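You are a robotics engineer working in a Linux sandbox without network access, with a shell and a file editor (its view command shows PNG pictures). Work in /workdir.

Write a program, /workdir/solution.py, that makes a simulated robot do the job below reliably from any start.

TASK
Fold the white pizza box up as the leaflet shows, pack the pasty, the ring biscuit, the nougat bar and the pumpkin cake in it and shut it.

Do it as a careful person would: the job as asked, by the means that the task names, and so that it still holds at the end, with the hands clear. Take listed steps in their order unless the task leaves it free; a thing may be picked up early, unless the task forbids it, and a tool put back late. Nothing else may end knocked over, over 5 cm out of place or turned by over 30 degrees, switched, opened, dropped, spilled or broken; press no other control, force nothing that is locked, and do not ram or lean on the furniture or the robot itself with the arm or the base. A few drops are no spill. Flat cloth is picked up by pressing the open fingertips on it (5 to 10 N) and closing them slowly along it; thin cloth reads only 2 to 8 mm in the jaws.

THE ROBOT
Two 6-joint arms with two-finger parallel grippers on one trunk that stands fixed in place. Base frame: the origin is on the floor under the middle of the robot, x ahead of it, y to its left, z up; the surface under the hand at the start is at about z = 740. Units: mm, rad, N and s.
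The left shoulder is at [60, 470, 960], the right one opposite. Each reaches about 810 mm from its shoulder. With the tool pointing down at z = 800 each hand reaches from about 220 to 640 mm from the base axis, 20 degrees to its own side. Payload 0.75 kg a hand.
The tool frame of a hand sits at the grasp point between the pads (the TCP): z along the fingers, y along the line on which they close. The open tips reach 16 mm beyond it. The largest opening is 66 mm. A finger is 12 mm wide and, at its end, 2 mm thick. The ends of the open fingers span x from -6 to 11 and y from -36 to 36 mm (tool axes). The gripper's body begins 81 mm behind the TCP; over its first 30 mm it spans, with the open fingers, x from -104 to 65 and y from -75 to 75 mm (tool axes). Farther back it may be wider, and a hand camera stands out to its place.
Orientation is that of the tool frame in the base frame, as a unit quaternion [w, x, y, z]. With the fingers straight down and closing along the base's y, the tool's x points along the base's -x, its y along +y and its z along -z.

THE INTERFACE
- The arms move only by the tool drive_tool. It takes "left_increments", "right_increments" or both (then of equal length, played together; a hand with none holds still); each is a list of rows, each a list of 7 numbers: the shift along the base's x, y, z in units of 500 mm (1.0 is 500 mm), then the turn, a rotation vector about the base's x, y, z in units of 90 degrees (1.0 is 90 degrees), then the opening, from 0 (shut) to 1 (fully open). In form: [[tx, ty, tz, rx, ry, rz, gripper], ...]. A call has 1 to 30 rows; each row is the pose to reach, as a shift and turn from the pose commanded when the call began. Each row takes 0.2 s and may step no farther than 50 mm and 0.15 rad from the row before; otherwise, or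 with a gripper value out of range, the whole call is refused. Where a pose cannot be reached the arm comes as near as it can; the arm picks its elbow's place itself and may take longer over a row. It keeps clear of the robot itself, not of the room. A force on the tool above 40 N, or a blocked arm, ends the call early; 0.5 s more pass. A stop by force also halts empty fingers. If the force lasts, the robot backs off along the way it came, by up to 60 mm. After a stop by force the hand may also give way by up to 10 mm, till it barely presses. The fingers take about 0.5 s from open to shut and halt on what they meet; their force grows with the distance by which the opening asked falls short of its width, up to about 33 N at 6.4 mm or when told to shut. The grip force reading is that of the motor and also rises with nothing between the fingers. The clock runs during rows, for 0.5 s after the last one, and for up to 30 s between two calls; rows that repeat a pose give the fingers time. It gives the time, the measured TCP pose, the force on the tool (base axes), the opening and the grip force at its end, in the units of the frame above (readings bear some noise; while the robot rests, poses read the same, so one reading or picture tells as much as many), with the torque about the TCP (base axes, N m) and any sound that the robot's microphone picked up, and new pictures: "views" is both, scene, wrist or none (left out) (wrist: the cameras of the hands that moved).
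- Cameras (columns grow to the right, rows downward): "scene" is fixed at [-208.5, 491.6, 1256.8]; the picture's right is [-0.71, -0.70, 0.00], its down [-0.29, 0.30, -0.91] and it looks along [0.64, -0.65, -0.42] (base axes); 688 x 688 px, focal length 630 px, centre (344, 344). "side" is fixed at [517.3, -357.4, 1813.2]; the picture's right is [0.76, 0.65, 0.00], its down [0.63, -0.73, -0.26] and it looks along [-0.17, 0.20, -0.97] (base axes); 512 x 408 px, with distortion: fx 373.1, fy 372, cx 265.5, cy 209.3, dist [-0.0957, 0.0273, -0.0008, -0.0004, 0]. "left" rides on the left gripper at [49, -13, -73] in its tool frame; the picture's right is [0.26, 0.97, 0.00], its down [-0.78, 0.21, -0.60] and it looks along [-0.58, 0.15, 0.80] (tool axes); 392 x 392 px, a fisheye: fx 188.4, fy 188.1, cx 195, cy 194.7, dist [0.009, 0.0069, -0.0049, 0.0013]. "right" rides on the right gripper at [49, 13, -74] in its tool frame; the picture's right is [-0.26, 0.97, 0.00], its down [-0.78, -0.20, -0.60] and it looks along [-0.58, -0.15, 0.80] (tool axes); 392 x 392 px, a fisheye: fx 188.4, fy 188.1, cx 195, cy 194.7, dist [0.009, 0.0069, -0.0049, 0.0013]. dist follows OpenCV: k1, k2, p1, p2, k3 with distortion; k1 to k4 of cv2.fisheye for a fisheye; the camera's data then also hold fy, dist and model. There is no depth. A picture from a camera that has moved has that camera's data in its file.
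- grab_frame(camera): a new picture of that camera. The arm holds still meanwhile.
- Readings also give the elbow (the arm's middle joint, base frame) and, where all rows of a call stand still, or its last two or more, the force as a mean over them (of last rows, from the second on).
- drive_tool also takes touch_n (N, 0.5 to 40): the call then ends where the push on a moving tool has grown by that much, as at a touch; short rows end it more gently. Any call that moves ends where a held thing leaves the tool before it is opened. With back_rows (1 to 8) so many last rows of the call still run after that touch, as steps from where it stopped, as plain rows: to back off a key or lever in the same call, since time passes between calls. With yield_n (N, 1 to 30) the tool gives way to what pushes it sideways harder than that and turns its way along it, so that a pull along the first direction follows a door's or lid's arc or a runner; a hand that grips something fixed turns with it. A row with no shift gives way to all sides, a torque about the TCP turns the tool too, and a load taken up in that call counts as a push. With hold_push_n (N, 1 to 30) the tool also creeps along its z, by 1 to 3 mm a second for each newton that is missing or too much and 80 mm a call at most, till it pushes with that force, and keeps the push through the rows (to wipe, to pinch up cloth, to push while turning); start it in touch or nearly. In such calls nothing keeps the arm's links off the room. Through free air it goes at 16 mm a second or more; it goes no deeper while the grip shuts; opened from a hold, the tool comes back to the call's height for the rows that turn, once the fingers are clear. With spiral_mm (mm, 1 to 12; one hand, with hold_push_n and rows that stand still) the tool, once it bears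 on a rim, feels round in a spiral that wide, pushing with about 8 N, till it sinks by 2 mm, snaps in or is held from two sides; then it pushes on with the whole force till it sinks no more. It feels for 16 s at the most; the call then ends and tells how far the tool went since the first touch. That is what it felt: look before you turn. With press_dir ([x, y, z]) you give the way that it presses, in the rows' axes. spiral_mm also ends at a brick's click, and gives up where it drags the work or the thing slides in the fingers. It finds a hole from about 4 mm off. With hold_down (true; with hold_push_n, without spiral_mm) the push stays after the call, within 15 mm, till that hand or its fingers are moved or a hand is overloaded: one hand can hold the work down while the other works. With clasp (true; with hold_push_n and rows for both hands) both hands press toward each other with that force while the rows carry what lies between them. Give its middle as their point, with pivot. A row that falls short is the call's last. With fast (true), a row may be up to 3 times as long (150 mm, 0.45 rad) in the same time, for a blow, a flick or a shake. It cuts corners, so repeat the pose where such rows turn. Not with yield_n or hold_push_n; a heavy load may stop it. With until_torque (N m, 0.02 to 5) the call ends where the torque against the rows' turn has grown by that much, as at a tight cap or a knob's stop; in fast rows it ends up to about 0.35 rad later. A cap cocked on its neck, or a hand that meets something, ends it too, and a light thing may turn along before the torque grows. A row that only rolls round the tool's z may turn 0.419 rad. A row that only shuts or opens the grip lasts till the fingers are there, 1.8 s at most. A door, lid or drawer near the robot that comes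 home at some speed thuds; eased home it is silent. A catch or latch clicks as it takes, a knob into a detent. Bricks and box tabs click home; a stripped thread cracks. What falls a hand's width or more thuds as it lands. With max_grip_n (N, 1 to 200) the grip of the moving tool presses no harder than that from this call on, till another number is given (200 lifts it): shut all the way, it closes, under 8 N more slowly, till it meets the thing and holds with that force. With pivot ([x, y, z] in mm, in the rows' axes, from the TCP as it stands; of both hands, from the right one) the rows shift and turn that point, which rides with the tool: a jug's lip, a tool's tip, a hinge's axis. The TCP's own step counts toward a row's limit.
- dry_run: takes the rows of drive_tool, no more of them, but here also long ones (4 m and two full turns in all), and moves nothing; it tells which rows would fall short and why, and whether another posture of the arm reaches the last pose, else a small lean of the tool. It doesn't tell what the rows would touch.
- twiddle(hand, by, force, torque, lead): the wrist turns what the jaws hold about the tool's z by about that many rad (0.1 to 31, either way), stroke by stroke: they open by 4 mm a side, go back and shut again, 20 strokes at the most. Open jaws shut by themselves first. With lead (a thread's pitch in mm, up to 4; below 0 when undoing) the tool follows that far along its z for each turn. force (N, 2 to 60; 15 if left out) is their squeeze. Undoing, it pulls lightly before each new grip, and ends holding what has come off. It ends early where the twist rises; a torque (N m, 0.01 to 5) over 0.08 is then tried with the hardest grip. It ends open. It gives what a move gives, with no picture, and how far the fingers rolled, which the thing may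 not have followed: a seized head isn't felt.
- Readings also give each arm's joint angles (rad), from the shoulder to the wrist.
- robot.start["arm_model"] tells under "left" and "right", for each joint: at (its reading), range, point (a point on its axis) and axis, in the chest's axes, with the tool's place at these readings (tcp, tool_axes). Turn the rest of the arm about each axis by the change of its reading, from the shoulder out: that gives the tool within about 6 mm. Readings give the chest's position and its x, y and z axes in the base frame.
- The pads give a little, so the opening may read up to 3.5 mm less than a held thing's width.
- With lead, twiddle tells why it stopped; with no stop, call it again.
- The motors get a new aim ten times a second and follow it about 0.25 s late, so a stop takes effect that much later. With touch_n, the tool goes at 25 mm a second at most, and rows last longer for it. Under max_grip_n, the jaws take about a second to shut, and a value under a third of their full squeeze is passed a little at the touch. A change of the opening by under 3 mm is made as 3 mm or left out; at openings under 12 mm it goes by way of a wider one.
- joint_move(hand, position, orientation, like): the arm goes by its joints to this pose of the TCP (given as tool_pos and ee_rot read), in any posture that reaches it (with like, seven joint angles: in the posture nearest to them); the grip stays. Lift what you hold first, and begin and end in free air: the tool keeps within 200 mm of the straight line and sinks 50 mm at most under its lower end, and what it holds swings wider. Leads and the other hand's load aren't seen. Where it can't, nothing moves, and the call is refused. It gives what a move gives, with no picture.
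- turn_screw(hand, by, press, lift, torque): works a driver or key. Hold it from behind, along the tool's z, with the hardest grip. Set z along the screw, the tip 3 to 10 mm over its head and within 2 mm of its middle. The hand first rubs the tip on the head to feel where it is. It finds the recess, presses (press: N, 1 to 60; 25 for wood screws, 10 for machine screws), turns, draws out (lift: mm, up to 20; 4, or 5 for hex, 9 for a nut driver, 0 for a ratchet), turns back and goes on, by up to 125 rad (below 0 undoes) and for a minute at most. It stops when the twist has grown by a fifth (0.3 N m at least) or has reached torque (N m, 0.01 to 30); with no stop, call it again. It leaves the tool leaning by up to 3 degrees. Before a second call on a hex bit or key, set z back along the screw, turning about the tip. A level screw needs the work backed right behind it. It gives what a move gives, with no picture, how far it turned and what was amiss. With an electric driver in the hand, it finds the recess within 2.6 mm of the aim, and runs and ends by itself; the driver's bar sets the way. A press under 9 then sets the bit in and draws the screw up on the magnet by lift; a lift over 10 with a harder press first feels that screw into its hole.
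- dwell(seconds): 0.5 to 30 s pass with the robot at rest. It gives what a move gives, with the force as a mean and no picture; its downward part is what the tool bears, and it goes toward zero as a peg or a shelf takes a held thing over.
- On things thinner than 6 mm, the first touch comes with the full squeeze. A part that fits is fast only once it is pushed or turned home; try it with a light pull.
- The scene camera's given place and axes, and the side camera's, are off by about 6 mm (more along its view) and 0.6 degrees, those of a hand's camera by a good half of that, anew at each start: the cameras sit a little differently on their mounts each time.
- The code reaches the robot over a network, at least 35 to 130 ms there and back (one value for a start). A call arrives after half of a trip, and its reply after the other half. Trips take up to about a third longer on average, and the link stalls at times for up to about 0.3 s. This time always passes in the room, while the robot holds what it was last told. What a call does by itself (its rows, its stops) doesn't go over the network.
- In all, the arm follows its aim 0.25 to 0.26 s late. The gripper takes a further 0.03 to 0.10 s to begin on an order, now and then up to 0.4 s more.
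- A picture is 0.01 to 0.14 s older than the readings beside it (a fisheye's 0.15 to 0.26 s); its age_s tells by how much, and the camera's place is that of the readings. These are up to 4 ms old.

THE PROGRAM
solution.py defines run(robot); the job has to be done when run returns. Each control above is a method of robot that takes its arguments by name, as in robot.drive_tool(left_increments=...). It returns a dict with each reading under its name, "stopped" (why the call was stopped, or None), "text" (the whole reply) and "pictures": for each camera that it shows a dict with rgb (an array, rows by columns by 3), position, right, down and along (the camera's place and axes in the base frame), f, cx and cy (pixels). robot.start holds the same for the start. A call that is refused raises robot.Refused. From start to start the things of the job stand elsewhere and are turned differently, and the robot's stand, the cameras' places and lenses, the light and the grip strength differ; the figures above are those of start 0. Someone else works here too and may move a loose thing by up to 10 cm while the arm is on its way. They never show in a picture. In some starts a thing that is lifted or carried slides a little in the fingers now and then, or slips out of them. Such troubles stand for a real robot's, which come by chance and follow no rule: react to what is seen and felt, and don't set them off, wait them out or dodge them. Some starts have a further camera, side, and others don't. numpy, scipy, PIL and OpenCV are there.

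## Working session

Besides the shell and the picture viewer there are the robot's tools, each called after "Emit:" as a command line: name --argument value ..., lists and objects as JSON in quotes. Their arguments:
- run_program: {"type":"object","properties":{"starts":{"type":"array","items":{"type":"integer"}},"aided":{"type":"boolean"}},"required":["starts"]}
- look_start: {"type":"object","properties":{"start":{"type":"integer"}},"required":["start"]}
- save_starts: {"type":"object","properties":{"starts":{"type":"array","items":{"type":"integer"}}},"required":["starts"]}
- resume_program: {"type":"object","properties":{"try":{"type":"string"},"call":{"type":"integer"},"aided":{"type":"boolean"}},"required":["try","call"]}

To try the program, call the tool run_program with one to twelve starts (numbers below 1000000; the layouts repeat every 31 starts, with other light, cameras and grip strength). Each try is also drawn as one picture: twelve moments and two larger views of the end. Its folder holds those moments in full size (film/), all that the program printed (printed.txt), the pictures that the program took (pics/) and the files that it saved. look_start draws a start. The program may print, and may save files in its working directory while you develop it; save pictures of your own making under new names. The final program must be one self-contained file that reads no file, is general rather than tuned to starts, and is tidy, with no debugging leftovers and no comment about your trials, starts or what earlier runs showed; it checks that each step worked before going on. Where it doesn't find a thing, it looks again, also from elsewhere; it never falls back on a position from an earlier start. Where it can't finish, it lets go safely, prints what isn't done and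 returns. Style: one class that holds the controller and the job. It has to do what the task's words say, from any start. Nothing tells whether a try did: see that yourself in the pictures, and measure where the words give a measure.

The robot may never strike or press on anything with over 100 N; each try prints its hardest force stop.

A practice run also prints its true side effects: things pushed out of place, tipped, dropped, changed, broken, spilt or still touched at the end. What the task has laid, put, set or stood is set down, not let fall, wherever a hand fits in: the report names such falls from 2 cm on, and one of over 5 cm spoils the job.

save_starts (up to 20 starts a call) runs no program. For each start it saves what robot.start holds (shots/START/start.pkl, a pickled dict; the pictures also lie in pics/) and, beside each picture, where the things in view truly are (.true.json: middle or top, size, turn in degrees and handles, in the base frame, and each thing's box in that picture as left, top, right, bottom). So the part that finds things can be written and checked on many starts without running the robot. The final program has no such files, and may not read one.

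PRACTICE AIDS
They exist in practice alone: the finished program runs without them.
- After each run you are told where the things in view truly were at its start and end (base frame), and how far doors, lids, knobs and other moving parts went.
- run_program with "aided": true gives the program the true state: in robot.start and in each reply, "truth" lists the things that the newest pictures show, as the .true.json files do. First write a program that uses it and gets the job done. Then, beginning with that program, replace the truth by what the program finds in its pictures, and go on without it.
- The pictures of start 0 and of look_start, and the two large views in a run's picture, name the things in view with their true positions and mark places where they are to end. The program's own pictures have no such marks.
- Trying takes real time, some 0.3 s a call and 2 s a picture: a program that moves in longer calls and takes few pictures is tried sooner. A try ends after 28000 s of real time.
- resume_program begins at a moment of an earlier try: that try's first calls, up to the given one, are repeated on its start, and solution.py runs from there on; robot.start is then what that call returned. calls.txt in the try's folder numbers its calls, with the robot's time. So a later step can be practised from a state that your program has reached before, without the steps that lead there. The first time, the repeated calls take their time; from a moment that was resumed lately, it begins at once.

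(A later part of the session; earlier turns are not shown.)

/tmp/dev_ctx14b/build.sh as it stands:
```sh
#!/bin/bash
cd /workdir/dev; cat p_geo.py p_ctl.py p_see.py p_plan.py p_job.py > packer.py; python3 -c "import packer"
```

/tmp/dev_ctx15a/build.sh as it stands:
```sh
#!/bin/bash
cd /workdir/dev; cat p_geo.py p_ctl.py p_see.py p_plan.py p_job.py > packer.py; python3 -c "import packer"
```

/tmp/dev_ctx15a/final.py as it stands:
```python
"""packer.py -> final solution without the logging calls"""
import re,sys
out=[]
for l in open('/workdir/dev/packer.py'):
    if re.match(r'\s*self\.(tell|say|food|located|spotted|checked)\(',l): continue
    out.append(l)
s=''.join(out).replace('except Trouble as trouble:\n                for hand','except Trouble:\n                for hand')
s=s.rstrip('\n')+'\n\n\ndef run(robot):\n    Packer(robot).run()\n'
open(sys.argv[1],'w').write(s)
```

```bash
cd /workdir/dev; EDGE=205 timeout 570 python fake.py 0.02 5 6 7 8 9 10 11 12 13 14 15 16 17 18 19 2>&1 | cut -c1-260
```

```text
5 in4 tray3 lo >400,-196,0 fo >440,-136,-15 br T130 >350,-76,15 pa SLIP SLIP pa SLIP pu >400,-196,5 T133 OK 52s
6 in4 tray0 fo >400,-196,5 pr >400,-244,-10 lo >400,-196,0 fo >430,-244,25 ra >400,-196,5 br >350,-76,15 pa SLIP pa SLIP OK 46s
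7 in4 tray1 fo >380,-268,-13 fo >400,-268,5 pr >390,-268,-10 lo >400,-220,0 fo >360,-64,-5 fo >400,-196,5 br >350,-76,15 pa SLIP pa SLIP pa T112 pu T113 OK 52s
8 in4 tray0 fo >400,-196,-15 pr >400,-244,-10 lo >400,-196,-0 fo >440,-136,-15 br >350,-76,15 pa SLIP OK 43s
9 in4 tray0 fo >450,-196,-18 sw >400,-196,5 pr >410,-244,-10 lo >400,-196,-0 fo >430,-244,25 ra >400,-196,5 br >350,-76,15 pa SLIP sh >400,-196,5 OK 46s
10 in4 tray0 fo >400,-196,5 pr >400,-244,-10 lo >400,-196,0 fo >400,-256,25 ra >400,-196,5 br >350,-76,15 OK 44s
11 in4 tray4 fo >330,-232,19 fo >400,-292,-5 lo >400,-196,-0 fo >350,-340,15 ra >400,-196,0 br T130 >350,-76,15 pu >400,-208,5 T134 OK 43s
12 in4 tray3 lo >400,-196,-0 fo >440,-136,-15 br >310,-88,0 pa SLIP pa T68 pu T66 OK 40s
13 in4 tray2 fo >420,-184,17 fo >440,-280,20 ra >410,-196,-0 br >370,-52,5 pa SLIP pa T109 pa SLIP pu >410,-196,0 T109 OK 46s
14 in4 tray0 fo >400,-220,-0 pr >400,-244,-10 lo >400,-196,-0 fo >440,-136,-15 br >310,-100,5 sh >400,-196,5 OK 41s
15 in4 tray3 pr >400,-244,-10 lo >400,-196,-0 fo >440,-136,-15 br >350,-76,15 pa SLIP pa T75 pu T75 OK 43s
16 in4 tray1 sw >400,-196,5 pr >400,-244,-10 lo >400,-196,0 fo >430,-244,25 ra >400,-196,5 br >350,-76,15 pa SLIP pa T47 pu T48 OK 41s
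17 in4 tray0 fo >350,-160,-7 fo >400,-196,-7 pr >390,-268,-10 nu >370,-184,-5 fo >390,-112,-15 fo >380,-196,0 br >350,-76,15 pa SLIP pa SLIP pa SLIP OK 44s
18 in4 tray2 fo >420,-196,-19 sw >400,-196,-0 pr >400,-244,-10 lo >400,-196,0 fo >440,-136,-15 br >350,-76,15 pa SLIP pa SLIP pa T48 pu T49 OK 43s
19 in4 tray2 lo >400,-196,0 fo >470,-172,-20 ra >400,-196,5 br T130 >350,-76,15 pu >400,-196,5 T129 OK 39s
```

```bash
cd /workdir/dev; sh build.sh; python final.py /workdir/solution.py; python lint.py /workdir/solution.py; awk 'length($0)>120{print NR": "$0}' /workdir/solution.py; diff solution_v2.txt /workdir/solution.py; grep -n "open(\|pickle\|import " /workdir/solution.py
```

```text
unused const _
unused method __init__
long []
243c243
< CLEARLY = 0.9                                         # how well a food has to stand out to count as seen
---
> CLEARLY, SURELY = 0.9, 1.25                           # how well a food has to stand out to count as seen
815,816c815,819
< def find_food(name, views, middle, reach, taken, boxed=False):
<     """How clearly a food shows within reach of a place and away from the taken ones, and where it lies."""
---
> def find_food(name, views, middle, reach, taken, edge, boxed=False):
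>     """How clearly a food shows within reach of a place, behind the table's edge and off the taken ones, and its pose.
> 
>     Its own tint picks it out. In glare only a part of it keeps that tint, so its outline may go by brightness instead.
>     """
818,820c821,823
<     turns = np.arange(0, {'ring biscuit': 1, 'pasty': 360}.get(name, 180), 10)
<     weights = TINTS[name] if not boxed else (0.4, 0, -0.4) if length > width else (0.1, 0.1, 0.1)
<     for cell in (3.0, 1.0):
---
>     turns, marks = np.arange(0, {'ring biscuit': 1, 'pasty': 360}.get(name, 180), 10), []
>     tints = [TINTS[name], (0.6, 0, 0)] if not boxed else [(0.5, 0.4, -0.7) if length > width else (0.1, 0.1, 0.1)]
>     for cell, reach, count in ((3.0, reach, 1), (2.0, 16, 2), (1.0, 4, 2)):
822c825,826
<         tint = quantile(stacked_views(views, TABLE + TRAY_FLOOR + height / 2, xs, ys) @ weights, 0.5)
---
>         stack = stacked_views(views, TABLE + TRAY_FLOOR + height / 2, xs, ys)
>         images = [quantile(stack @ weights, 0.5) for weights in tints[:count]]
824,825c828,830
<         allowed = (norm(points - middle[:2], axis=2) <= reach) & clear_of(taken, lifted(points, 0), 10)
<         scores = np.array([standing_out(tint, food_masks(name, turn, cell, boxed)) * allowed for turn in turns])
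---
>         allowed = (norm(points - middle[:2], axis=2) <= reach) & (xs > edge) & clear_of(taken, lifted(points, 0), 10)
>         scores = np.array([[standing_out(image, food_masks(name, turn, cell, boxed)) for turn in turns]
>                            for image in images]).max(0) * allowed
827,829c832,836
<         middle, reach, turn = points[best[1:]], 5, turns[best[0]]
<         turns = turn + np.arange(-8, 9, 2) * (length > width)
<     return scores[best], planar(*middle, turn, TABLE)
---
>         middle, turn = points[best[1:]], turns[best[0]]
>         marks.append(scores[best])
>         if count > 1:
>             turns = turn + np.arange(-8, 9, 2) * (length > width)
>     return (marks[0] + marks[-1]) / 2, planar(*middle, turn, TABLE)
1269,1270c1276,1277
<     def spot(self, name, views, middle, reach):
<         """Notes where a food lies outside the box, if the views show it near a place; says whether they do."""
---
>     def spot(self, name, views, middle, reach, least=CLEARLY):
>         """How clearly the views show a food near a place, outside the box. If clearly enough, notes where it lies."""
1272,1273c1279,1280
<         score, food = find_food(name, masked(views, self.box, self.angles), middle[:3, 3], reach, others)
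<         if score > CLEARLY:
---
>         score, food = find_food(name, masked(views, self.box, self.angles), middle[:3, 3], reach, others, self.edge)
>         if score > least:
1275c1282
<         return score > CLEARLY
---
>         return score
1277,1278c1284,1285
<     def find_foods(self, names):
<         """Looks for these foods on the tray, then all round it and the box. Returns those that it doesn't find."""
---
>     def find_foods(self, names, least=CLEARLY):
>         """Looks for these foods on the tray and, in doubt, all round it and the box. Returns those it doesn't find."""
1281,1282c1288,1290
<         missing = [name for name in TINTS if name in names and not self.spot(name, views, self.tray, 150)]
<         if missing:
---
>         scores = {name: self.spot(name, views, self.tray, 150, least) for name in TINTS if name in names}
>         doubtful = [name for name, score in scores.items() if score < SURELY]
>         if doubtful:
1285c1293,1295
<         return [name for name in missing if not self.spot(name, views, middle, 350)]
---
>             for name in doubtful:
>                 self.spot(name, views, middle, 350, max(scores[name] + 0.2, least))
>         return [name for name in scores if name not in self.foods]
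1290c1300,1301
<         score, food = find_food(name, masked(views, self.box, self.angles, True), self.box[:3, 3], 85, others, True)
---
>         views = masked(views, self.box, self.angles, True)
>         score, food = find_food(name, views, self.box[:3, 3], 85, others, self.edge, True)
1378,1379c1389,1393
<             room = self.room_here(work, overhang)
<             better = self.better_place(work, overhang) if room < (-3 * count or self.wary) else None
---
>             for beyond in overhang + np.array([0, 25, 50]):   # where room is short, it may stand out farther
>                 room = self.room_here(work, beyond)
>                 better = self.better_place(work, beyond) if room < (-3 * count or self.wary) else None
>                 if (better or [room])[0] > -8:
>                     break
1757c1771
<             if not self.spot(name, [self.picture('left')], before, 28):
---
>             if self.spot(name, [self.picture('left')], before, 28) <= CLEARLY:
1807c1821
<             if food is None and self.find_foods([name]) and kept:
---
>             if food is None and self.find_foods([name], SURELY if kept else CLEARLY) and kept:
1876,1877c1890,1891
<         """The right hand swings the lid over; the left one stops the box from sliding, then guides the flap in."""
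<         way = [(250, 85, -45), (225, 90, -45), (205, 100, -45), (185, 112, -45), (165, 125, -47), (140, 140, -50),
---
>         """The right hand gets under the lid and swings it over; the left one backs the box, then guides the flap in."""
>         way = [(250, 64, -45), (213, 64, -45), (198, 80, -45), (184, 104, -45), (165, 125, -47), (140, 140, -50),
6:import re
7:from contextlib import suppress
8:from functools import partial
9:from itertools import product
11:import cv2
12:import numpy as np
13:from scipy.ndimage import map_coordinates
14:from scipy.optimize import least_squares
15:from scipy.spatial.transform import Rotation
```

```bash
cd /workdir; ls -la solution.py; wc -l solution.py; python dev/lint.py solution.py; head -40 solution.py
```

```text
-rw-r--r-- 1 agent agent 103040 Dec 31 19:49 solution.py
1982 solution.py
unused const _
unused method __init__
long []
"""Folds the pizza box, packs the four foods in it and shuts it.

Units are mm, N and s; angles of panels and of the hand's lean are in degrees. Poses are 4 x 4 matrices.
The box frame has its origin under the middle of the base, x toward the left side and y toward the front wall.
"""
import re
from contextlib import suppress
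from functools import partial
from itertools import product

import cv2
import numpy as np
from scipy.ndimage import map_coordinates
from scipy.optimize import least_squares
from scipy.spatial.transform import Rotation

rad, deg, norm = np.radians, np.degrees, np.linalg.norm
TABLE = 740.0
PLATFORM_FRONT, PLATFORM_TOP = 165.0, 833.0
DOWN = np.diag([-1.0, 1.0, -1.0])


# ---------------------------------------------------------------- geometry

def rx(a):
    return np.array([[1, 0, 0], [0, np.cos(a), -np.sin(a)], [0, np.sin(a), np.cos(a)]])


def ry(a):
    return np.array([[np.cos(a), 0, np.sin(a)], [0, 1, 0], [-np.sin(a), 0, np.cos(a)]])


def rz(a):
    return np.array([[np.cos(a), -np.sin(a), 0], [np.sin(a), np.cos(a), 0], [0, 0, 1]])


def rexp(vector):
    return cv2.Rodrigues(np.array(vector, float))[0]
```

Emit:
run_program --starts '[1016,1020,1024,1025,1026,1027,1028,1029,1030,1031,1032,1033]'

```text
start 1016: the program ran to its end; ended at 2336 s after 997 calls; force stops 0; side effects: none; picture: runs/107_start1016/film.png
truly, at the start (base frame, mm): white pizza box middle [376.0, -110.0, 741.0], turned 145.0 degrees; pasty middle [524.0, 226.0, 754.0], turned -74.0 degrees; white pizza box inside top [375.0, -111.0, 742.0], turned 145.0 degrees; ring biscuit middle [447.0, 221.0, 753.0], turned -78.0 degrees; nougat bar middle [384.0, 189.0, 753.0], turned -81.0 degrees; pumpkin cake middle [325.0, 186.0, 754.0], turned -76.0 degrees; baking sheet middle [428.0, 205.0, 744.0], turned -78.0 degrees; white pizza box right side middle [280.0, -43.0, 741.0], turned to 0.0 degrees (shut 90.0, open 0.0); white pizza box back wall middle [307.0, -209.0, 741.0], turned to -0.0 degrees (shut 90.0, open 0.0); white pizza box right back ear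 middle [212.0, -142.0, 741.0], turned to 0.0 degrees (shut 90.0, open 0.0); white pizza box front wall middle [445.0, -10.0, 741.0], turned to -0.0 degrees (shut 90.0, open 0.0); white pizza box right front ear middle [351.0, 57.0, 741.0], turned to -0.0 degrees (shut 90.0, open 0.0); white pizza box left side middle [472.0, -176.0, 741.0], turned to -0.0 degrees (shut 90.0, open 0.0); white pizza box wall top middle [461.0, 13.0, 741.0], turned to -0.0 degrees (shut 90.0, open 0.0); white pizza box left back ear middle [402.0, -275.0, 741.0], turned to 0.0 degrees (shut 90.0, open 0.0); white pizza box inner wall middle [477.0, 35.0, 741.0], turned to -0.0 degrees (shut 90.0, open 0.0)
truly, at the end (base frame, mm): white pizza box middle [346.0, -74.0, 741.0], turned -172.0 degrees; pasty middle [386.0, -106.0, 753.0], turned -79.0 degrees; white pizza box inside top [346.0, -75.0, 742.0], turned -172.0 degrees; ring biscuit middle [316.0, -36.0, 751.0], turned -110.0 degrees; nougat bar middle [317.0, -120.0, 751.0], turned -83.0 degrees; pumpkin cake middle [378.0, -35.0, 752.0], turned -83.0 degrees; white pizza box right back ear middle [295.0, -173.0, 767.0], turned to 92.4 degrees (shut 90.0, open 0.0); white pizza box back wall middle [359.0, -169.0, 767.0], turned to 87.8 degrees (shut 90.0, open 0.0); baking sheet middle [428.0, 206.0, 744.0], turned -78.0 degrees; white pizza box left back ear middle [422.0, -156.0, 767.0], turned to 92.7 degrees (shut 90.0, open 0.0); white pizza box lid middle [347.0, -80.0, 793.0], turned to 91.3 degrees (shut 90.0, open 0.0); white pizza box right lid wing middle [260.0, -88.0, 773.0], turned to 89.5 degrees (shut 90.0, open 0.0); white pizza box right side middle [255.0, -86.0, 767.0], turned to 89.5 degrees (shut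 90.0, open 0.0); white pizza box left lid wing middle [431.0, -64.0, 773.0], turned to 95.1 degrees (shut 90.0, open 0.0); white pizza box left side middle [436.0, -61.0, 767.0], turned to 89.5 degrees (shut 90.0, open 0.0); white pizza box wall top middle [333.0, 18.0, 792.0], turned to 87.0 degrees (shut 90.0, open 0.0)
truly, parts that move: white pizza box right side turns from 90 (shut) to 0 (open) degrees: 0 at the start, 0 to 140.9 on the way, 89.5 at the end; white pizza box back wall turns from 90 (shut) to 0 (open) degrees: -0 at the start, -2.8 to 90.8 on the way, 87.8 at the end; white pizza box right back ear turns from 90 (shut) to 0 (open) degrees: 0 at the start, -9.1 to 158.8 on the way, 92.4 at the end; white pizza box front wall turns from 90 (shut) to 0 (open) degrees: -0 at the start, -0.1 to 90.5 on the way, 89.4 at the end; white pizza box right front ear turns from 90 (shut) to 0 (open) degrees: -0 at the start, -9.1 to 152.2 on the way, 89.6 at the end; white pizza box left side turns from 90 (shut) to 0 (open) degrees: -0 at the start, -0 to 144.5 on the way, 89.5 at the end; white pizza box wall top turns from 90 (shut) to 0 (open) degrees: -0 at the start, -0 to 151 on the way, 87 at the end; white pizza box left back ear turns from 90 (shut) to 0 (open) degrees: 0 at the start, -19.8 to 164.7 on the way, 92.7 at the end
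The box is folded, packed and shut.

start 1020: the program ran to its end; ended at 2745 s after 1185 calls; force stops 0; side effects: bake sheet was pushed out of place; picture: runs/107_start1020/film.png
truly, at the start (base frame, mm): white pizza box middle [397.0, -227.0, 741.0], turned -155.0 degrees; pasty middle [579.0, 139.0, 754.0], turned -117.0 degrees; white pizza box inside top [397.0, -228.0, 742.0], turned -155.0 degrees; ring biscuit middle [520.0, 189.0, 753.0], turned -121.0 degrees; nougat bar middle [452.0, 208.0, 753.0], turned -124.0 degrees; pumpkin cake middle [407.0, 247.0, 754.0], turned -119.0 degrees; white pizza box right front ear middle [239.0, -167.0, 741.0], turned to -0.0 degrees (shut 90.0, open 0.0); white pizza box wall top middle [332.0, -92.0, 741.0], turned to -0.0 degrees (shut 90.0, open 0.0); white pizza box inner wall middle [321.0, -67.0, 741.0], turned to 0.0 degrees (shut 90.0, open 0.0); white pizza box front wall middle [345.0, -117.0, 741.0], turned to -0.0 degrees (shut 90.0, open 0.0); baking sheet middle [494.0, 190.0, 744.0], turned -121.0 degrees; white pizza box right side middle [291.0, -277.0, 741.0], turned to 0.0 degrees (shut 90.0, open 0.0); white pizza box left front ear middle [449.0, -66.0, 741.0], turned to -0.0 degrees (shut 90.0, open 0.0); white pizza box left side middle [502.0, -176.0, 741.0], turned to 0.0 degrees (shut 90.0, open 0.0); white pizza box right back ear middle [343.0, -385.0, 741.0], turned to 0.0 degrees (shut 90.0, open 0.0); white pizza box back wall middle [449.0, -336.0, 741.0], turned to -0.0 degrees (shut 90.0, open 0.0)
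truly, at the end (base frame, mm): white pizza box middle [405.0, -191.0, 741.0], turned -174.0 degrees; pasty middle [436.0, -148.0, 753.0], turned -84.0 degrees; white pizza box inside top [405.0, -192.0, 742.0], turned -174.0 degrees; ring biscuit middle [372.0, -156.0, 751.0], turned 171.0 degrees; nougat bar middle [370.0, -236.0, 751.0], turned -85.0 degrees; pumpkin cake middle [440.0, -225.0, 752.0], turned -85.0 degrees; white pizza box right back ear middle [350.0, -289.0, 767.0], turned to 90.6 degrees (shut 90.0, open 0.0); white pizza box back wall middle [414.0, -287.0, 767.0], turned to 87.8 degrees (shut 90.0, open 0.0); white pizza box lid middle [405.0, -197.0, 793.0], turned to 91.5 degrees (shut 90.0, open 0.0); white pizza box right lid wing middle [318.0, -202.0, 773.0], turned to 89.8 degrees (shut 90.0, open 0.0); white pizza box right side middle [314.0, -200.0, 767.0], turned to 89.5 degrees (shut 90.0, open 0.0); white pizza box left back ear middle [477.0, -275.0, 767.0], turned to 92.3 degrees (shut 90.0, open 0.0); white pizza box left lid wing middle [490.0, -184.0, 773.0], turned to 95.1 degrees (shut 90.0, open 0.0); white pizza box left side middle [496.0, -181.0, 767.0], turned to 89.5 degrees (shut 90.0, open 0.0); white pizza box wall top middle [395.0, -98.0, 792.0], turned to 89.8 degrees (shut 90.0, open 0.0); white pizza box right front ear middle [333.0, -105.0, 767.0], turned to 89.6 degrees (shut 90.0, open 0.0)
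truly, parts that move: white pizza box right front ear turns from 90 (shut) to 0 (open) degrees: -0 at the start, -14.4 to 147.6 on the way, 89.6 at the end; white pizza box wall top turns from 90 (shut) to 0 (open) degrees: -0 at the start, -0.2 to 149.3 on the way, 89.8 at the end; white pizza box inner wall turns from 90 (shut) to 0 (open) degrees: 0 at the start, 0 to 104.7 on the way, 89.4 at the end; white pizza box front wall turns from 90 (shut) to 0 (open) degrees: -0 at the start, -4.6 to 90.5 on the way, 89.4 at the end; white pizza box right side turns from 90 (shut) to 0 (open) degrees: 0 at the start, 0 to 142.9 on the way, 89.5 at the end; white pizza box left front ear turns from 90 (shut) to 0 (open) degrees: -0 at the start, -16.7 to 151.2 on the way, 89.6 at the end; white pizza box left side turns from 90 (shut) to 0 (open) degrees: 0 at the start, 0 to 143.3 on the way, 89.5 at the end; white pizza box right back ear turns from 90 (shut) to 0 (open) degrees: 0 at the start, -14.4 to 152.7 on the way, 90.6 at the end
The box is folded, packed and shut.

start 1024: the program ran to its end; ended at 2313 s after 988 calls; force stops 0; side effects: none; picture: runs/107_start1024/film.png
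truly, at the start (base frame, mm): white pizza box middle [369.0, -197.0, 741.0], turned 172.0 degrees; pasty middle [497.0, 80.0, 754.0], turned -160.0 degrees; white pizza box inside top [369.0, -199.0, 742.0], turned 172.0 degrees; ring biscuit middle [487.0, 157.0, 753.0], turned -164.0 degrees; nougat bar middle [452.0, 218.0, 753.0], turned -167.0 degrees; pumpkin cake middle [446.0, 276.0, 754.0], turned -162.0 degrees; white pizza box front wall middle [385.0, -77.0, 741.0], turned to -0.0 degrees (shut 90.0, open 0.0); white pizza box wall top middle [389.0, -49.0, 741.0], turned to -0.0 degrees (shut 90.0, open 0.0); white pizza box inner wall middle [393.0, -22.0, 741.0], turned to 0.0 degrees (shut 90.0, open 0.0); white pizza box left front ear middle [501.0, -92.0, 741.0], turned to -0.0 degrees (shut 90.0, open 0.0); white pizza box left side middle [484.0, -213.0, 741.0], turned to 0.0 degrees (shut 90.0, open 0.0); white pizza box right front ear middle [270.0, -61.0, 741.0], turned to -0.0 degrees (shut 90.0, open 0.0); baking sheet middle [470.0, 175.0, 744.0], turned -164.0 degrees; white pizza box right side middle [253.0, -181.0, 741.0], turned to 0.0 degrees (shut 90.0, open 0.0); box leaflet middle [626.0, -268.0, 873.0], turned -93.0 degrees; white pizza box back wall middle [352.0, -317.0, 741.0], turned to -0.0 degrees (shut 90.0, open 0.0)
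truly, at the end (base frame, mm): white pizza box middle [326.0, -82.0, 741.0], turned -169.0 degrees; pasty middle [366.0, -114.0, 753.0], turned 101.0 degrees; white pizza box inside top [326.0, -83.0, 742.0], turned -169.0 degrees; ring biscuit middle [291.0, -49.0, 751.0], turned 157.0 degrees; nougat bar middle [299.0, -133.0, 751.0], turned -79.0 degrees; pumpkin cake middle [354.0, -41.0, 752.0], turned -79.0 degrees; white pizza box back wall middle [345.0, -176.0, 767.0], turned to 87.8 degrees (shut 90.0, open 0.0); white pizza box right back ear middle [281.0, -184.0, 766.0], turned to 91.4 degrees (shut 90.0, open 0.0); white pizza box left back ear middle [406.0, -159.0, 767.0], turned to 92.3 degrees (shut 90.0, open 0.0); white pizza box lid middle [327.0, -88.0, 793.0], turned to 91.4 degrees (shut 90.0, open 0.0); box leaflet middle [626.0, -268.0, 873.0], turned -93.0 degrees; baking sheet middle [470.0, 175.0, 744.0], turned -164.0 degrees; white pizza box right lid wing middle [241.0, -101.0, 773.0], turned to 89.8 degrees (shut 90.0, open 0.0); white pizza box right side middle [236.0, -99.0, 767.0], turned to 89.7 degrees (shut 90.0, open 0.0); white pizza box left lid wing middle [410.0, -67.0, 773.0], turned to 96.1 degrees (shut 90.0, open 0.0); white pizza box left side middle [416.0, -64.0, 767.0], turned to 89.5 degrees (shut 90.0, open 0.0)
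truly, parts that move: white pizza box front wall turns from 90 (shut) to 0 (open) degrees: -0 at the start, -0.1 to 90.5 on the way, 89.4 at the end; white pizza box wall top turns from 90 (shut) to 0 (open) degrees: -0 at the start, -0 to 145 on the way, 89.7 at the end; white pizza box inner wall turns from 90 (shut) to 0 (open) degrees: 0 at the start, 0 to 105 on the way, 89.5 at the end; white pizza box left front ear turns from 90 (shut) to 0 (open) degrees: -0 at the start, -14.8 to 150.8 on the way, 89.6 at the end; white pizza box left side turns from 90 (shut) to 0 (open) degrees: 0 at the start, 0 to 143 on the way, 89.5 at the end; white pizza box right front ear turns from 90 (shut) to 0 (open) degrees: -0 at the start, -15.3 to 154.6 on the way, 89.6 at the end; white pizza box right side turns from 90 (shut) to 0 (open) degrees: 0 at the start, 0 to 143.2 on the way, 89.7 at the end; white pizza box back wall turns from 90 (shut) to 0 (open) degrees: -0 at the start, -2.7 to 90.7 on the way, 87.8 at the end
The box is folded, packed and shut.

start 1025: the program ran to its end; ended at 2334 s after 1015 calls; force stops 0; side effects: none; picture: runs/107_start1025/film.png
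truly, at the start (base frame, mm): white pizza box middle [311.0, -186.0, 741.0], turned -176.0 degrees; pasty middle [353.0, 110.0, 754.0], turned 172.0 degrees; white pizza box inside top [311.0, -187.0, 742.0], turned -176.0 degrees; ring biscuit middle [381.0, 182.0, 753.0], turned 168.0 degrees; nougat bar middle [377.0, 252.0, 753.0], turned 165.0 degrees; pumpkin cake middle [399.0, 307.0, 754.0], turned 170.0 degrees; white pizza box front wall middle [302.0, -65.0, 741.0], turned to -0.0 degrees (shut 90.0, open 0.0); white pizza box wall top middle [300.0, -37.0, 741.0], turned to -0.0 degrees (shut 90.0, open 0.0); white pizza box left front ear middle [418.0, -56.0, 741.0], turned to -0.0 degrees (shut 90.0, open 0.0); white pizza box inner wall middle [298.0, -9.0, 741.0], turned to 0.0 degrees (shut 90.0, open 0.0); white pizza box left side middle [428.0, -177.0, 741.0], turned to 0.0 degrees (shut 90.0, open 0.0); white pizza box right front ear middle [186.0, -72.0, 741.0], turned to -0.0 degrees (shut 90.0, open 0.0); white pizza box right side middle [195.0, -194.0, 741.0], turned to 0.0 degrees (shut 90.0, open 0.0); white pizza box back wall middle [320.0, -306.0, 741.0], turned to -0.0 degrees (shut 90.0, open 0.0); white pizza box left back ear middle [436.0, -297.0, 741.0], turned to 0.0 degrees (shut 90.0, open 0.0); baking sheet middle [373.0, 206.0, 744.0], turned 168.0 degrees
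truly, at the end (base frame, mm): white pizza box middle [340.0, -89.0, 741.0], turned -172.0 degrees; pasty middle [381.0, -123.0, 753.0], turned -84.0 degrees; white pizza box inside top [340.0, -90.0, 742.0], turned -172.0 degrees; ring biscuit middle [310.0, -56.0, 751.0], turned 126.0 degrees; nougat bar middle [312.0, -136.0, 751.0], turned -82.0 degrees; pumpkin cake middle [371.0, -44.0, 752.0], turned -82.0 degrees; white pizza box right back ear middle [291.0, -189.0, 767.0], turned to 92.5 degrees (shut 90.0, open 0.0); white pizza box back wall middle [354.0, -184.0, 767.0], turned to 87.9 degrees (shut 90.0, open 0.0); baking sheet middle [373.0, 206.0, 744.0], turned 168.0 degrees; white pizza box left back ear middle [417.0, -170.0, 767.0], turned to 93.3 degrees (shut 90.0, open 0.0); box leaflet middle [604.0, -304.0, 873.0], turned -90.0 degrees; white pizza box lid middle [341.0, -95.0, 793.0], turned to 91.2 degrees (shut 90.0, open 0.0); white pizza box right lid wing middle [254.0, -104.0, 773.0], turned to 89.3 degrees (shut 90.0, open 0.0); white pizza box right side middle [250.0, -102.0, 767.0], turned to 89.5 degrees (shut 90.0, open 0.0); white pizza box left lid wing middle [426.0, -78.0, 773.0], turned to 93.4 degrees (shut 90.0, open 0.0); white pizza box left side middle [431.0, -75.0, 767.0], turned to 89.6 degrees (shut 90.0, open 0.0)
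truly, parts that move: white pizza box front wall turns from 90 (shut) to 0 (open) degrees: -0 at the start, -0.1 to 90.5 on the way, 89.4 at the end; white pizza box wall top turns from 90 (shut) to 0 (open) degrees: -0 at the start, -0 to 145.7 on the way, 90.2 at the end; white pizza box left front ear turns from 90 (shut) to 0 (open) degrees: -0 at the start, -13.4 to 149 on the way, 89.6 at the end; white pizza box inner wall turns from 90 (shut) to 0 (open) degrees: 0 at the start, 0 to 105.4 on the way, 89 at the end; white pizza box left side turns from 90 (shut) to 0 (open) degrees: 0 at the start, 0 to 142.4 on the way, 89.6 at the end; white pizza box right front ear turns from 90 (shut) to 0 (open) degrees: -0 at the start, -19.5 to 152.5 on the way, 89.6 at the end; white pizza box right side turns from 90 (shut) to 0 (open) degrees: 0 at the start, 0 to 144.3 on the way, 89.5 at the end; white pizza box back wall turns from 90 (shut) to 0 (open) degrees: -0 at the start, -2.7 to 90.8 on the way, 87.9 at the end
The box is folded, packed and shut.

start 1026: the program ran to its end; ended at 2450 s after 1095 calls; force stops 2, the hardest at 40 N; side effects: none; picture: runs/107_start1026/film.png
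truly, at the start (base frame, mm): white pizza box middle [464.0, -303.0, 741.0], turned -160.0 degrees; pasty middle [627.0, 122.0, 754.0], turned -61.0 degrees; white pizza box inside top [465.0, -304.0, 742.0], turned -160.0 degrees; ring biscuit middle [553.0, 101.0, 753.0], turned -65.0 degrees; nougat bar middle [499.0, 56.0, 753.0], turned -68.0 degrees; pumpkin cake middle [442.0, 40.0, 754.0], turned -63.0 degrees; white pizza box front wall middle [422.0, -189.0, 741.0], turned to -0.0 degrees (shut 90.0, open 0.0); white pizza box wall top middle [413.0, -163.0, 741.0], turned to -0.0 degrees (shut 90.0, open 0.0); white pizza box right front ear middle [313.0, -229.0, 741.0], turned to -0.0 degrees (shut 90.0, open 0.0); white pizza box inner wall middle [403.0, -137.0, 741.0], turned to 0.0 degrees (shut 90.0, open 0.0); white pizza box right side middle [355.0, -343.0, 741.0], turned to 0.0 degrees (shut 90.0, open 0.0); white pizza box left front ear middle [531.0, -148.0, 741.0], turned to -0.0 degrees (shut 90.0, open 0.0); baking sheet middle [538.0, 81.0, 744.0], turned -65.0 degrees; white pizza box left side middle [574.0, -262.0, 741.0], turned to 0.0 degrees (shut 90.0, open 0.0); white pizza box back wall middle [506.0, -416.0, 741.0], turned to -0.0 degrees (shut 90.0, open 0.0); white pizza box right back ear middle [397.0, -456.0, 741.0], turned to 0.0 degrees (shut 90.0, open 0.0)
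truly, at the end (base frame, mm): white pizza box middle [410.0, -183.0, 741.0], turned -180.0 degrees; pasty middle [442.0, -223.0, 753.0], turned -92.0 degrees; white pizza box inside top [410.0, -185.0, 742.0], turned -180.0 degrees; ring biscuit middle [382.0, -148.0, 751.0], turned -111.0 degrees; nougat bar middle [373.0, -222.0, 751.0], turned -90.0 degrees; pumpkin cake middle [445.0, -146.0, 752.0], turned 90.0 degrees; white pizza box right back ear middle [346.0, -276.0, 767.0], turned to 90.4 degrees (shut 90.0, open 0.0); white pizza box back wall middle [410.0, -280.0, 767.0], turned to 87.9 degrees (shut 90.0, open 0.0); white pizza box lid middle [410.0, -189.0, 793.0], turned to 91.1 degrees (shut 90.0, open 0.0); white pizza box right lid wing middle [322.0, -186.0, 773.0], turned to 89.8 degrees (shut 90.0, open 0.0); white pizza box left back ear middle [474.0, -274.0, 767.0], turned to 93.1 degrees (shut 90.0, open 0.0); white pizza box right side middle [318.0, -184.0, 767.0], turned to 89.5 degrees (shut 90.0, open 0.0); white pizza box left lid wing middle [496.0, -185.0, 773.0], turned to 93.7 degrees (shut 90.0, open 0.0); white pizza box left side middle [501.0, -183.0, 767.0], turned to 89.5 degrees (shut 90.0, open 0.0); white pizza box wall top middle [409.0, -90.0, 792.0], turned to 85.1 degrees (shut 90.0, open 0.0); white pizza box lid flap middle [409.0, -97.0, 774.0], turned to 88.6 degrees (shut 90.0, open 0.0)
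truly, parts that move: white pizza box front wall turns from 90 (shut) to 0 (open) degrees: -0 at the start, -0.1 to 91.7 on the way, 89.5 at the end; white pizza box wall top turns from 90 (shut) to 0 (open) degrees: -0 at the start, -0 to 148 on the way, 85.1 at the end; white pizza box right front ear turns from 90 (shut) to 0 (open) degrees: -0 at the start, -10.9 to 150.6 on the way, 89.6 at the end; white pizza box inner wall turns from 90 (shut) to 0 (open) degrees: 0 at the start, 0 to 111.8 on the way, 94.1 at the end; white pizza box right side turns from 90 (shut) to 0 (open) degrees: 0 at the start, 0 to 141.1 on the way, 89.5 at the end; white pizza box left front ear turns from 90 (shut) to 0 (open) degrees: -0 at the start, -12.8 to 149.4 on the way, 89.6 at the end; white pizza box left side turns from 90 (shut) to 0 (open) degrees: 0 at the start, 0 to 142.1 on the way, 89.5 at the end; white pizza box back wall turns from 90 (shut) to 0 (open) degrees: -0 at the start, -2.6 to 90.9 on the way, 87.9 at the end
The box is folded, packed and shut.

start 1027: the program ran to its end; ended at 2166 s after 944 calls; force stops 0; side effects: none; picture: runs/107_start1027/film.png
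truly, at the start (base frame, mm): white pizza box middle [424.0, -236.0, 741.0], turned -174.0 degrees; pasty middle [559.0, 68.0, 754.0], turned -92.0 degrees; white pizza box inside top [424.0, -237.0, 742.0], turned -174.0 degrees; ring biscuit middle [484.0, 88.0, 753.0], turned -96.0 degrees; nougat bar middle [414.0, 77.0, 753.0], turned -99.0 degrees; pumpkin cake middle [358.0, 94.0, 754.0], turned -94.0 degrees; white pizza box front wall middle [412.0, -115.0, 741.0], turned to -0.0 degrees (shut 90.0, open 0.0); white pizza box wall top middle [409.0, -87.0, 741.0], turned to -0.0 degrees (shut 90.0, open 0.0); white pizza box right front ear middle [296.0, -127.0, 741.0], turned to -0.0 degrees (shut 90.0, open 0.0); white pizza box right side middle [308.0, -248.0, 741.0], turned to 0.0 degrees (shut 90.0, open 0.0); white pizza box inner wall middle [406.0, -60.0, 741.0], turned to 0.0 degrees (shut 90.0, open 0.0); white pizza box left front ear middle [527.0, -102.0, 741.0], turned to -0.0 degrees (shut 90.0, open 0.0); white pizza box left side middle [540.0, -224.0, 741.0], turned to 0.0 degrees (shut 90.0, open 0.0); white pizza box back wall middle [437.0, -356.0, 741.0], turned to -0.0 degrees (shut 90.0, open 0.0); white pizza box right back ear middle [321.0, -368.0, 741.0], turned to 0.0 degrees (shut 90.0, open 0.0); white pizza box left back ear middle [552.0, -343.0, 741.0], turned to 0.0 degrees (shut 90.0, open 0.0)
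truly, at the end (base frame, mm): white pizza box middle [402.0, -191.0, 741.0], turned -174.0 degrees; pasty middle [440.0, -226.0, 753.0], turned -82.0 degrees; white pizza box inside top [402.0, -192.0, 742.0], turned -174.0 degrees; ring biscuit middle [372.0, -159.0, 751.0], turned -140.0 degrees; nougat bar middle [371.0, -237.0, 751.0], turned -84.0 degrees; pumpkin cake middle [434.0, -152.0, 752.0], turned -84.0 degrees; white pizza box right back ear middle [348.0, -289.0, 767.0], turned to 92.2 degrees (shut 90.0, open 0.0); white pizza box back wall middle [412.0, -287.0, 767.0], turned to 87.8 degrees (shut 90.0, open 0.0); white pizza box lid middle [403.0, -197.0, 794.0], turned to 91.0 degrees (shut 90.0, open 0.0); white pizza box right lid wing middle [316.0, -202.0, 774.0], turned to 90.2 degrees (shut 90.0, open 0.0); white pizza box right side middle [311.0, -200.0, 767.0], turned to 89.5 degrees (shut 90.0, open 0.0); white pizza box left back ear middle [475.0, -275.0, 767.0], turned to 92.4 degrees (shut 90.0, open 0.0); white pizza box left lid wing middle [488.0, -184.0, 774.0], turned to 91.9 degrees (shut 90.0, open 0.0); white pizza box left side middle [493.0, -182.0, 767.0], turned to 89.5 degrees (shut 90.0, open 0.0); white pizza box wall top middle [393.0, -98.0, 792.0], turned to 91.4 degrees (shut 90.0, open 0.0); white pizza box right front ear middle [331.0, -105.0, 767.0], turned to 89.6 degrees (shut 90.0, open 0.0)
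truly, parts that move: white pizza box front wall turns from 90 (shut) to 0 (open) degrees: -0 at the start, -0.1 to 90.5 on the way, 89.5 at the end; white pizza box wall top turns from 90 (shut) to 0 (open) degrees: -0 at the start, -0 to 146.9 on the way, 91.4 at the end; white pizza box right front ear turns from 90 (shut) to 0 (open) degrees: -0 at the start, -14.6 to 154.3 on the way, 89.6 at the end; white pizza box right side turns from 90 (shut) to 0 (open) degrees: 0 at the start, 0 to 142.9 on the way, 89.5 at the end; white pizza box inner wall turns from 90 (shut) to 0 (open) degrees: 0 at the start, 0 to 107.3 on the way, 87.8 at the end; white pizza box left front ear turns from 90 (shut) to 0 (open) degrees: -0 at the start, -10.1 to 147.6 on the way, 89.6 at the end; white pizza box left side turns from 90 (shut) to 0 (open) degrees: 0 at the start, 0 to 140.8 on the way, 89.5 at the end; white pizza box back wall turns from 90 (shut) to 0 (open) degrees: -0 at the start, -0.5 to 90.8 on the way, 87.8 at the end
The box is folded, packed and shut.

start 1028: the program ran to its end; ended at 2384 s after 1002 calls; force stops 0; side effects: bake ring broken; picture: runs/107_start1028/film.png
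truly, at the start (base frame, mm): white pizza box middle [442.0, -278.0, 741.0], turned 165.0 degrees; pasty middle [562.0, 67.0, 754.0], turned -94.0 degrees; white pizza box inside top [442.0, -279.0, 742.0], turned 165.0 degrees; ring biscuit middle [488.0, 89.0, 753.0], turned -98.0 degrees; nougat bar middle [418.0, 81.0, 753.0], turned -101.0 degrees; pumpkin cake middle [362.0, 98.0, 754.0], turned -96.0 degrees; white pizza box right front ear middle [361.0, -130.0, 741.0], turned to -0.0 degrees (shut 90.0, open 0.0); white pizza box right side middle [329.0, -248.0, 741.0], turned to 0.0 degrees (shut 90.0, open 0.0); baking sheet middle [464.0, 80.0, 744.0], turned -98.0 degrees; white pizza box front wall middle [473.0, -161.0, 741.0], turned to -0.0 degrees (shut 90.0, open 0.0); white pizza box wall top middle [480.0, -134.0, 741.0], turned to -0.0 degrees (shut 90.0, open 0.0); white pizza box inner wall middle [487.0, -107.0, 741.0], turned to 0.0 degrees (shut 90.0, open 0.0); white pizza box right back ear middle [299.0, -365.0, 741.0], turned to 0.0 degrees (shut 90.0, open 0.0); white pizza box left front ear middle [586.0, -190.0, 741.0], turned to -0.0 degrees (shut 90.0, open 0.0); white pizza box back wall middle [411.0, -395.0, 741.0], turned to -0.0 degrees (shut 90.0, open 0.0); white pizza box left side middle [555.0, -308.0, 741.0], turned to 0.0 degrees (shut 90.0, open 0.0)
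truly, at the end (base frame, mm): white pizza box middle [406.0, -193.0, 741.0], turned -175.0 degrees; pasty middle [442.0, -228.0, 753.0], turned -74.0 degrees; white pizza box inside top [406.0, -195.0, 742.0], turned -175.0 degrees; ring biscuit middle [378.0, -160.0, 750.0], turned -134.0 degrees; nougat bar middle [371.0, -237.0, 751.0], turned -86.0 degrees; pumpkin cake middle [439.0, -155.0, 752.0], turned -86.0 degrees; white pizza box right back ear middle [350.0, -291.0, 767.0], turned to 89.8 degrees (shut 90.0, open 0.0); white pizza box back wall middle [414.0, -290.0, 767.0], turned to 87.8 degrees (shut 90.0, open 0.0); white pizza box lid middle [407.0, -199.0, 794.0], turned to 90.9 degrees (shut 90.0, open 0.0); white pizza box right lid wing middle [319.0, -202.0, 774.0], turned to 89.8 degrees (shut 90.0, open 0.0); white pizza box right side middle [315.0, -201.0, 767.0], turned to 89.5 degrees (shut 90.0, open 0.0); white pizza box left back ear middle [477.0, -279.0, 767.0], turned to 93.0 degrees (shut 90.0, open 0.0); white pizza box left lid wing middle [491.0, -189.0, 774.0], turned to 95.1 degrees (shut 90.0, open 0.0); white pizza box left side middle [497.0, -186.0, 767.0], turned to 89.5 degrees (shut 90.0, open 0.0); white pizza box wall top middle [399.0, -101.0, 792.0], turned to 88.7 degrees (shut 90.0, open 0.0); white pizza box right front ear middle [337.0, -106.0, 767.0], turned to 89.6 degrees (shut 90.0, open 0.0)
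truly, parts that move: white pizza box right front ear turns from 90 (shut) to 0 (open) degrees: -0 at the start, -3.9 to 150.8 on the way, 89.6 at the end; white pizza box right side turns from 90 (shut) to 0 (open) degrees: 0 at the start, 0 to 138 on the way, 89.5 at the end; white pizza box front wall turns from 90 (shut) to 0 (open) degrees: -0 at the start, -0.1 to 90.8 on the way, 89.4 at the end; white pizza box wall top turns from 90 (shut) to 0 (open) degrees: -0 at the start, -0 to 147.1 on the way, 88.7 at the end; white pizza box inner wall turns from 90 (shut) to 0 (open) degrees: 0 at the start, 0 to 107.1 on the way, 90.5 at the end; white pizza box right back ear turns from 90 (shut) to 0 (open) degrees: 0 at the start, -3.8 to 151.3 on the way, 89.8 at the end; white pizza box left front ear turns from 90 (shut) to 0 (open) degrees: -0 at the start, -13.2 to 148.7 on the way, 89.6 at the end; white pizza box back wall turns from 90 (shut) to 0 (open) degrees: -0 at the start, -2.8 to 90.8 on the way, 87.8 at the end
The box is folded, packed and shut.

start 1029: the program ran to its end; ended at 2207 s after 971 calls; force stops 0; side effects: none; picture: runs/107_start1029/film.png
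truly, at the start (base frame, mm): white pizza box middle [375.0, -160.0, 741.0], turned -173.0 degrees; pasty middle [304.0, 338.0, 754.0], turned 9.0 degrees; white pizza box inside top [375.0, -161.0, 742.0], turned -173.0 degrees; ring biscuit middle [299.0, 261.0, 753.0], turned 5.0 degrees; nougat bar middle [323.0, 195.0, 753.0], turned 2.0 degrees; pumpkin cake middle [319.0, 136.0, 754.0], turned 7.0 degrees; white pizza box front wall middle [360.0, -40.0, 741.0], turned to -0.0 degrees (shut 90.0, open 0.0); white pizza box wall top middle [356.0, -12.0, 741.0], turned to -0.0 degrees (shut 90.0, open 0.0); white pizza box inner wall middle [353.0, 16.0, 741.0], turned to 0.0 degrees (shut 90.0, open 0.0); white pizza box right front ear middle [244.0, -53.0, 741.0], turned to -0.0 degrees (shut 90.0, open 0.0); white pizza box left front ear middle [475.0, -24.0, 741.0], turned to -0.0 degrees (shut 90.0, open 0.0); white pizza box right side middle [259.0, -174.0, 741.0], turned to 0.0 degrees (shut 90.0, open 0.0); white pizza box left side middle [491.0, -145.0, 741.0], turned to 0.0 degrees (shut 90.0, open 0.0); baking sheet middle [313.0, 240.0, 744.0], turned 5.0 degrees; white pizza box back wall middle [390.0, -280.0, 741.0], turned to -0.0 degrees (shut 90.0, open 0.0); white pizza box right back ear middle [275.0, -294.0, 741.0], turned to 0.0 degrees (shut 90.0, open 0.0)
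truly, at the end (base frame, mm): white pizza box middle [340.0, -73.0, 741.0], turned -170.0 degrees; pasty middle [382.0, -109.0, 753.0], turned 101.0 degrees; white pizza box inside top [341.0, -74.0, 742.0], turned -170.0 degrees; ring biscuit middle [307.0, -40.0, 751.0], turned -53.0 degrees; nougat bar middle [312.0, -118.0, 751.0], turned 101.0 degrees; pumpkin cake middle [369.0, -31.0, 752.0], turned 101.0 degrees; baking sheet middle [313.0, 240.0, 744.0], turned 5.0 degrees; white pizza box right back ear middle [294.0, -174.0, 767.0], turned to 92.2 degrees (shut 90.0, open 0.0); white pizza box back wall middle [358.0, -168.0, 767.0], turned to 87.8 degrees (shut 90.0, open 0.0); white pizza box left back ear middle [419.0, -151.0, 767.0], turned to 92.6 degrees (shut 90.0, open 0.0); white pizza box lid middle [342.0, -79.0, 794.0], turned to 90.8 degrees (shut 90.0, open 0.0); white pizza box right lid wing middle [255.0, -90.0, 774.0], turned to 90.0 degrees (shut 90.0, open 0.0); white pizza box right side middle [250.0, -89.0, 767.0], turned to 89.5 degrees (shut 90.0, open 0.0); white pizza box left lid wing middle [425.0, -59.0, 774.0], turned to 94.0 degrees (shut 90.0, open 0.0); white pizza box left side middle [430.0, -56.0, 767.0], turned to 89.5 degrees (shut 90.0, open 0.0); white pizza box wall top middle [324.0, 19.0, 792.0], turned to 89.8 degrees (shut 90.0, open 0.0)
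truly, parts that move: white pizza box front wall turns from 90 (shut) to 0 (open) degrees: -0 at the start, -0.1 to 90.5 on the way, 89.4 at the end; white pizza box wall top turns from 90 (shut) to 0 (open) degrees: -0 at the start, -0 to 145.8 on the way, 89.8 at the end; white pizza box inner wall turns from 90 (shut) to 0 (open) degrees: 0 at the start, 0 to 105.6 on the way, 89.4 at the end; white pizza box right front ear turns from 90 (shut) to 0 (open) degrees: -0 at the start, -13.1 to 153.1 on the way, 89.6 at the end; white pizza box left front ear turns from 90 (shut) to 0 (open) degrees: -0 at the start, -14.8 to 148.9 on the way, 89.6 at the end; white pizza box right side turns from 90 (shut) to 0 (open) degrees: 0 at the start, 0 to 142.2 on the way, 89.5 at the end; white pizza box left side turns from 90 (shut) to 0 (open) degrees: 0 at the start, 0 to 143.1 on the way, 89.5 at the end; white pizza box back wall turns from 90 (shut) to 0 (open) degrees: -0 at the start, -2.9 to 90.8 on the way, 87.8 at the end
The box is folded, packed and shut.

start 1030: the program ran to its end; ended at 2298 s after 1012 calls; force stops 1, the hardest at 40 N; side effects: none; picture: runs/107_start1030/film.png
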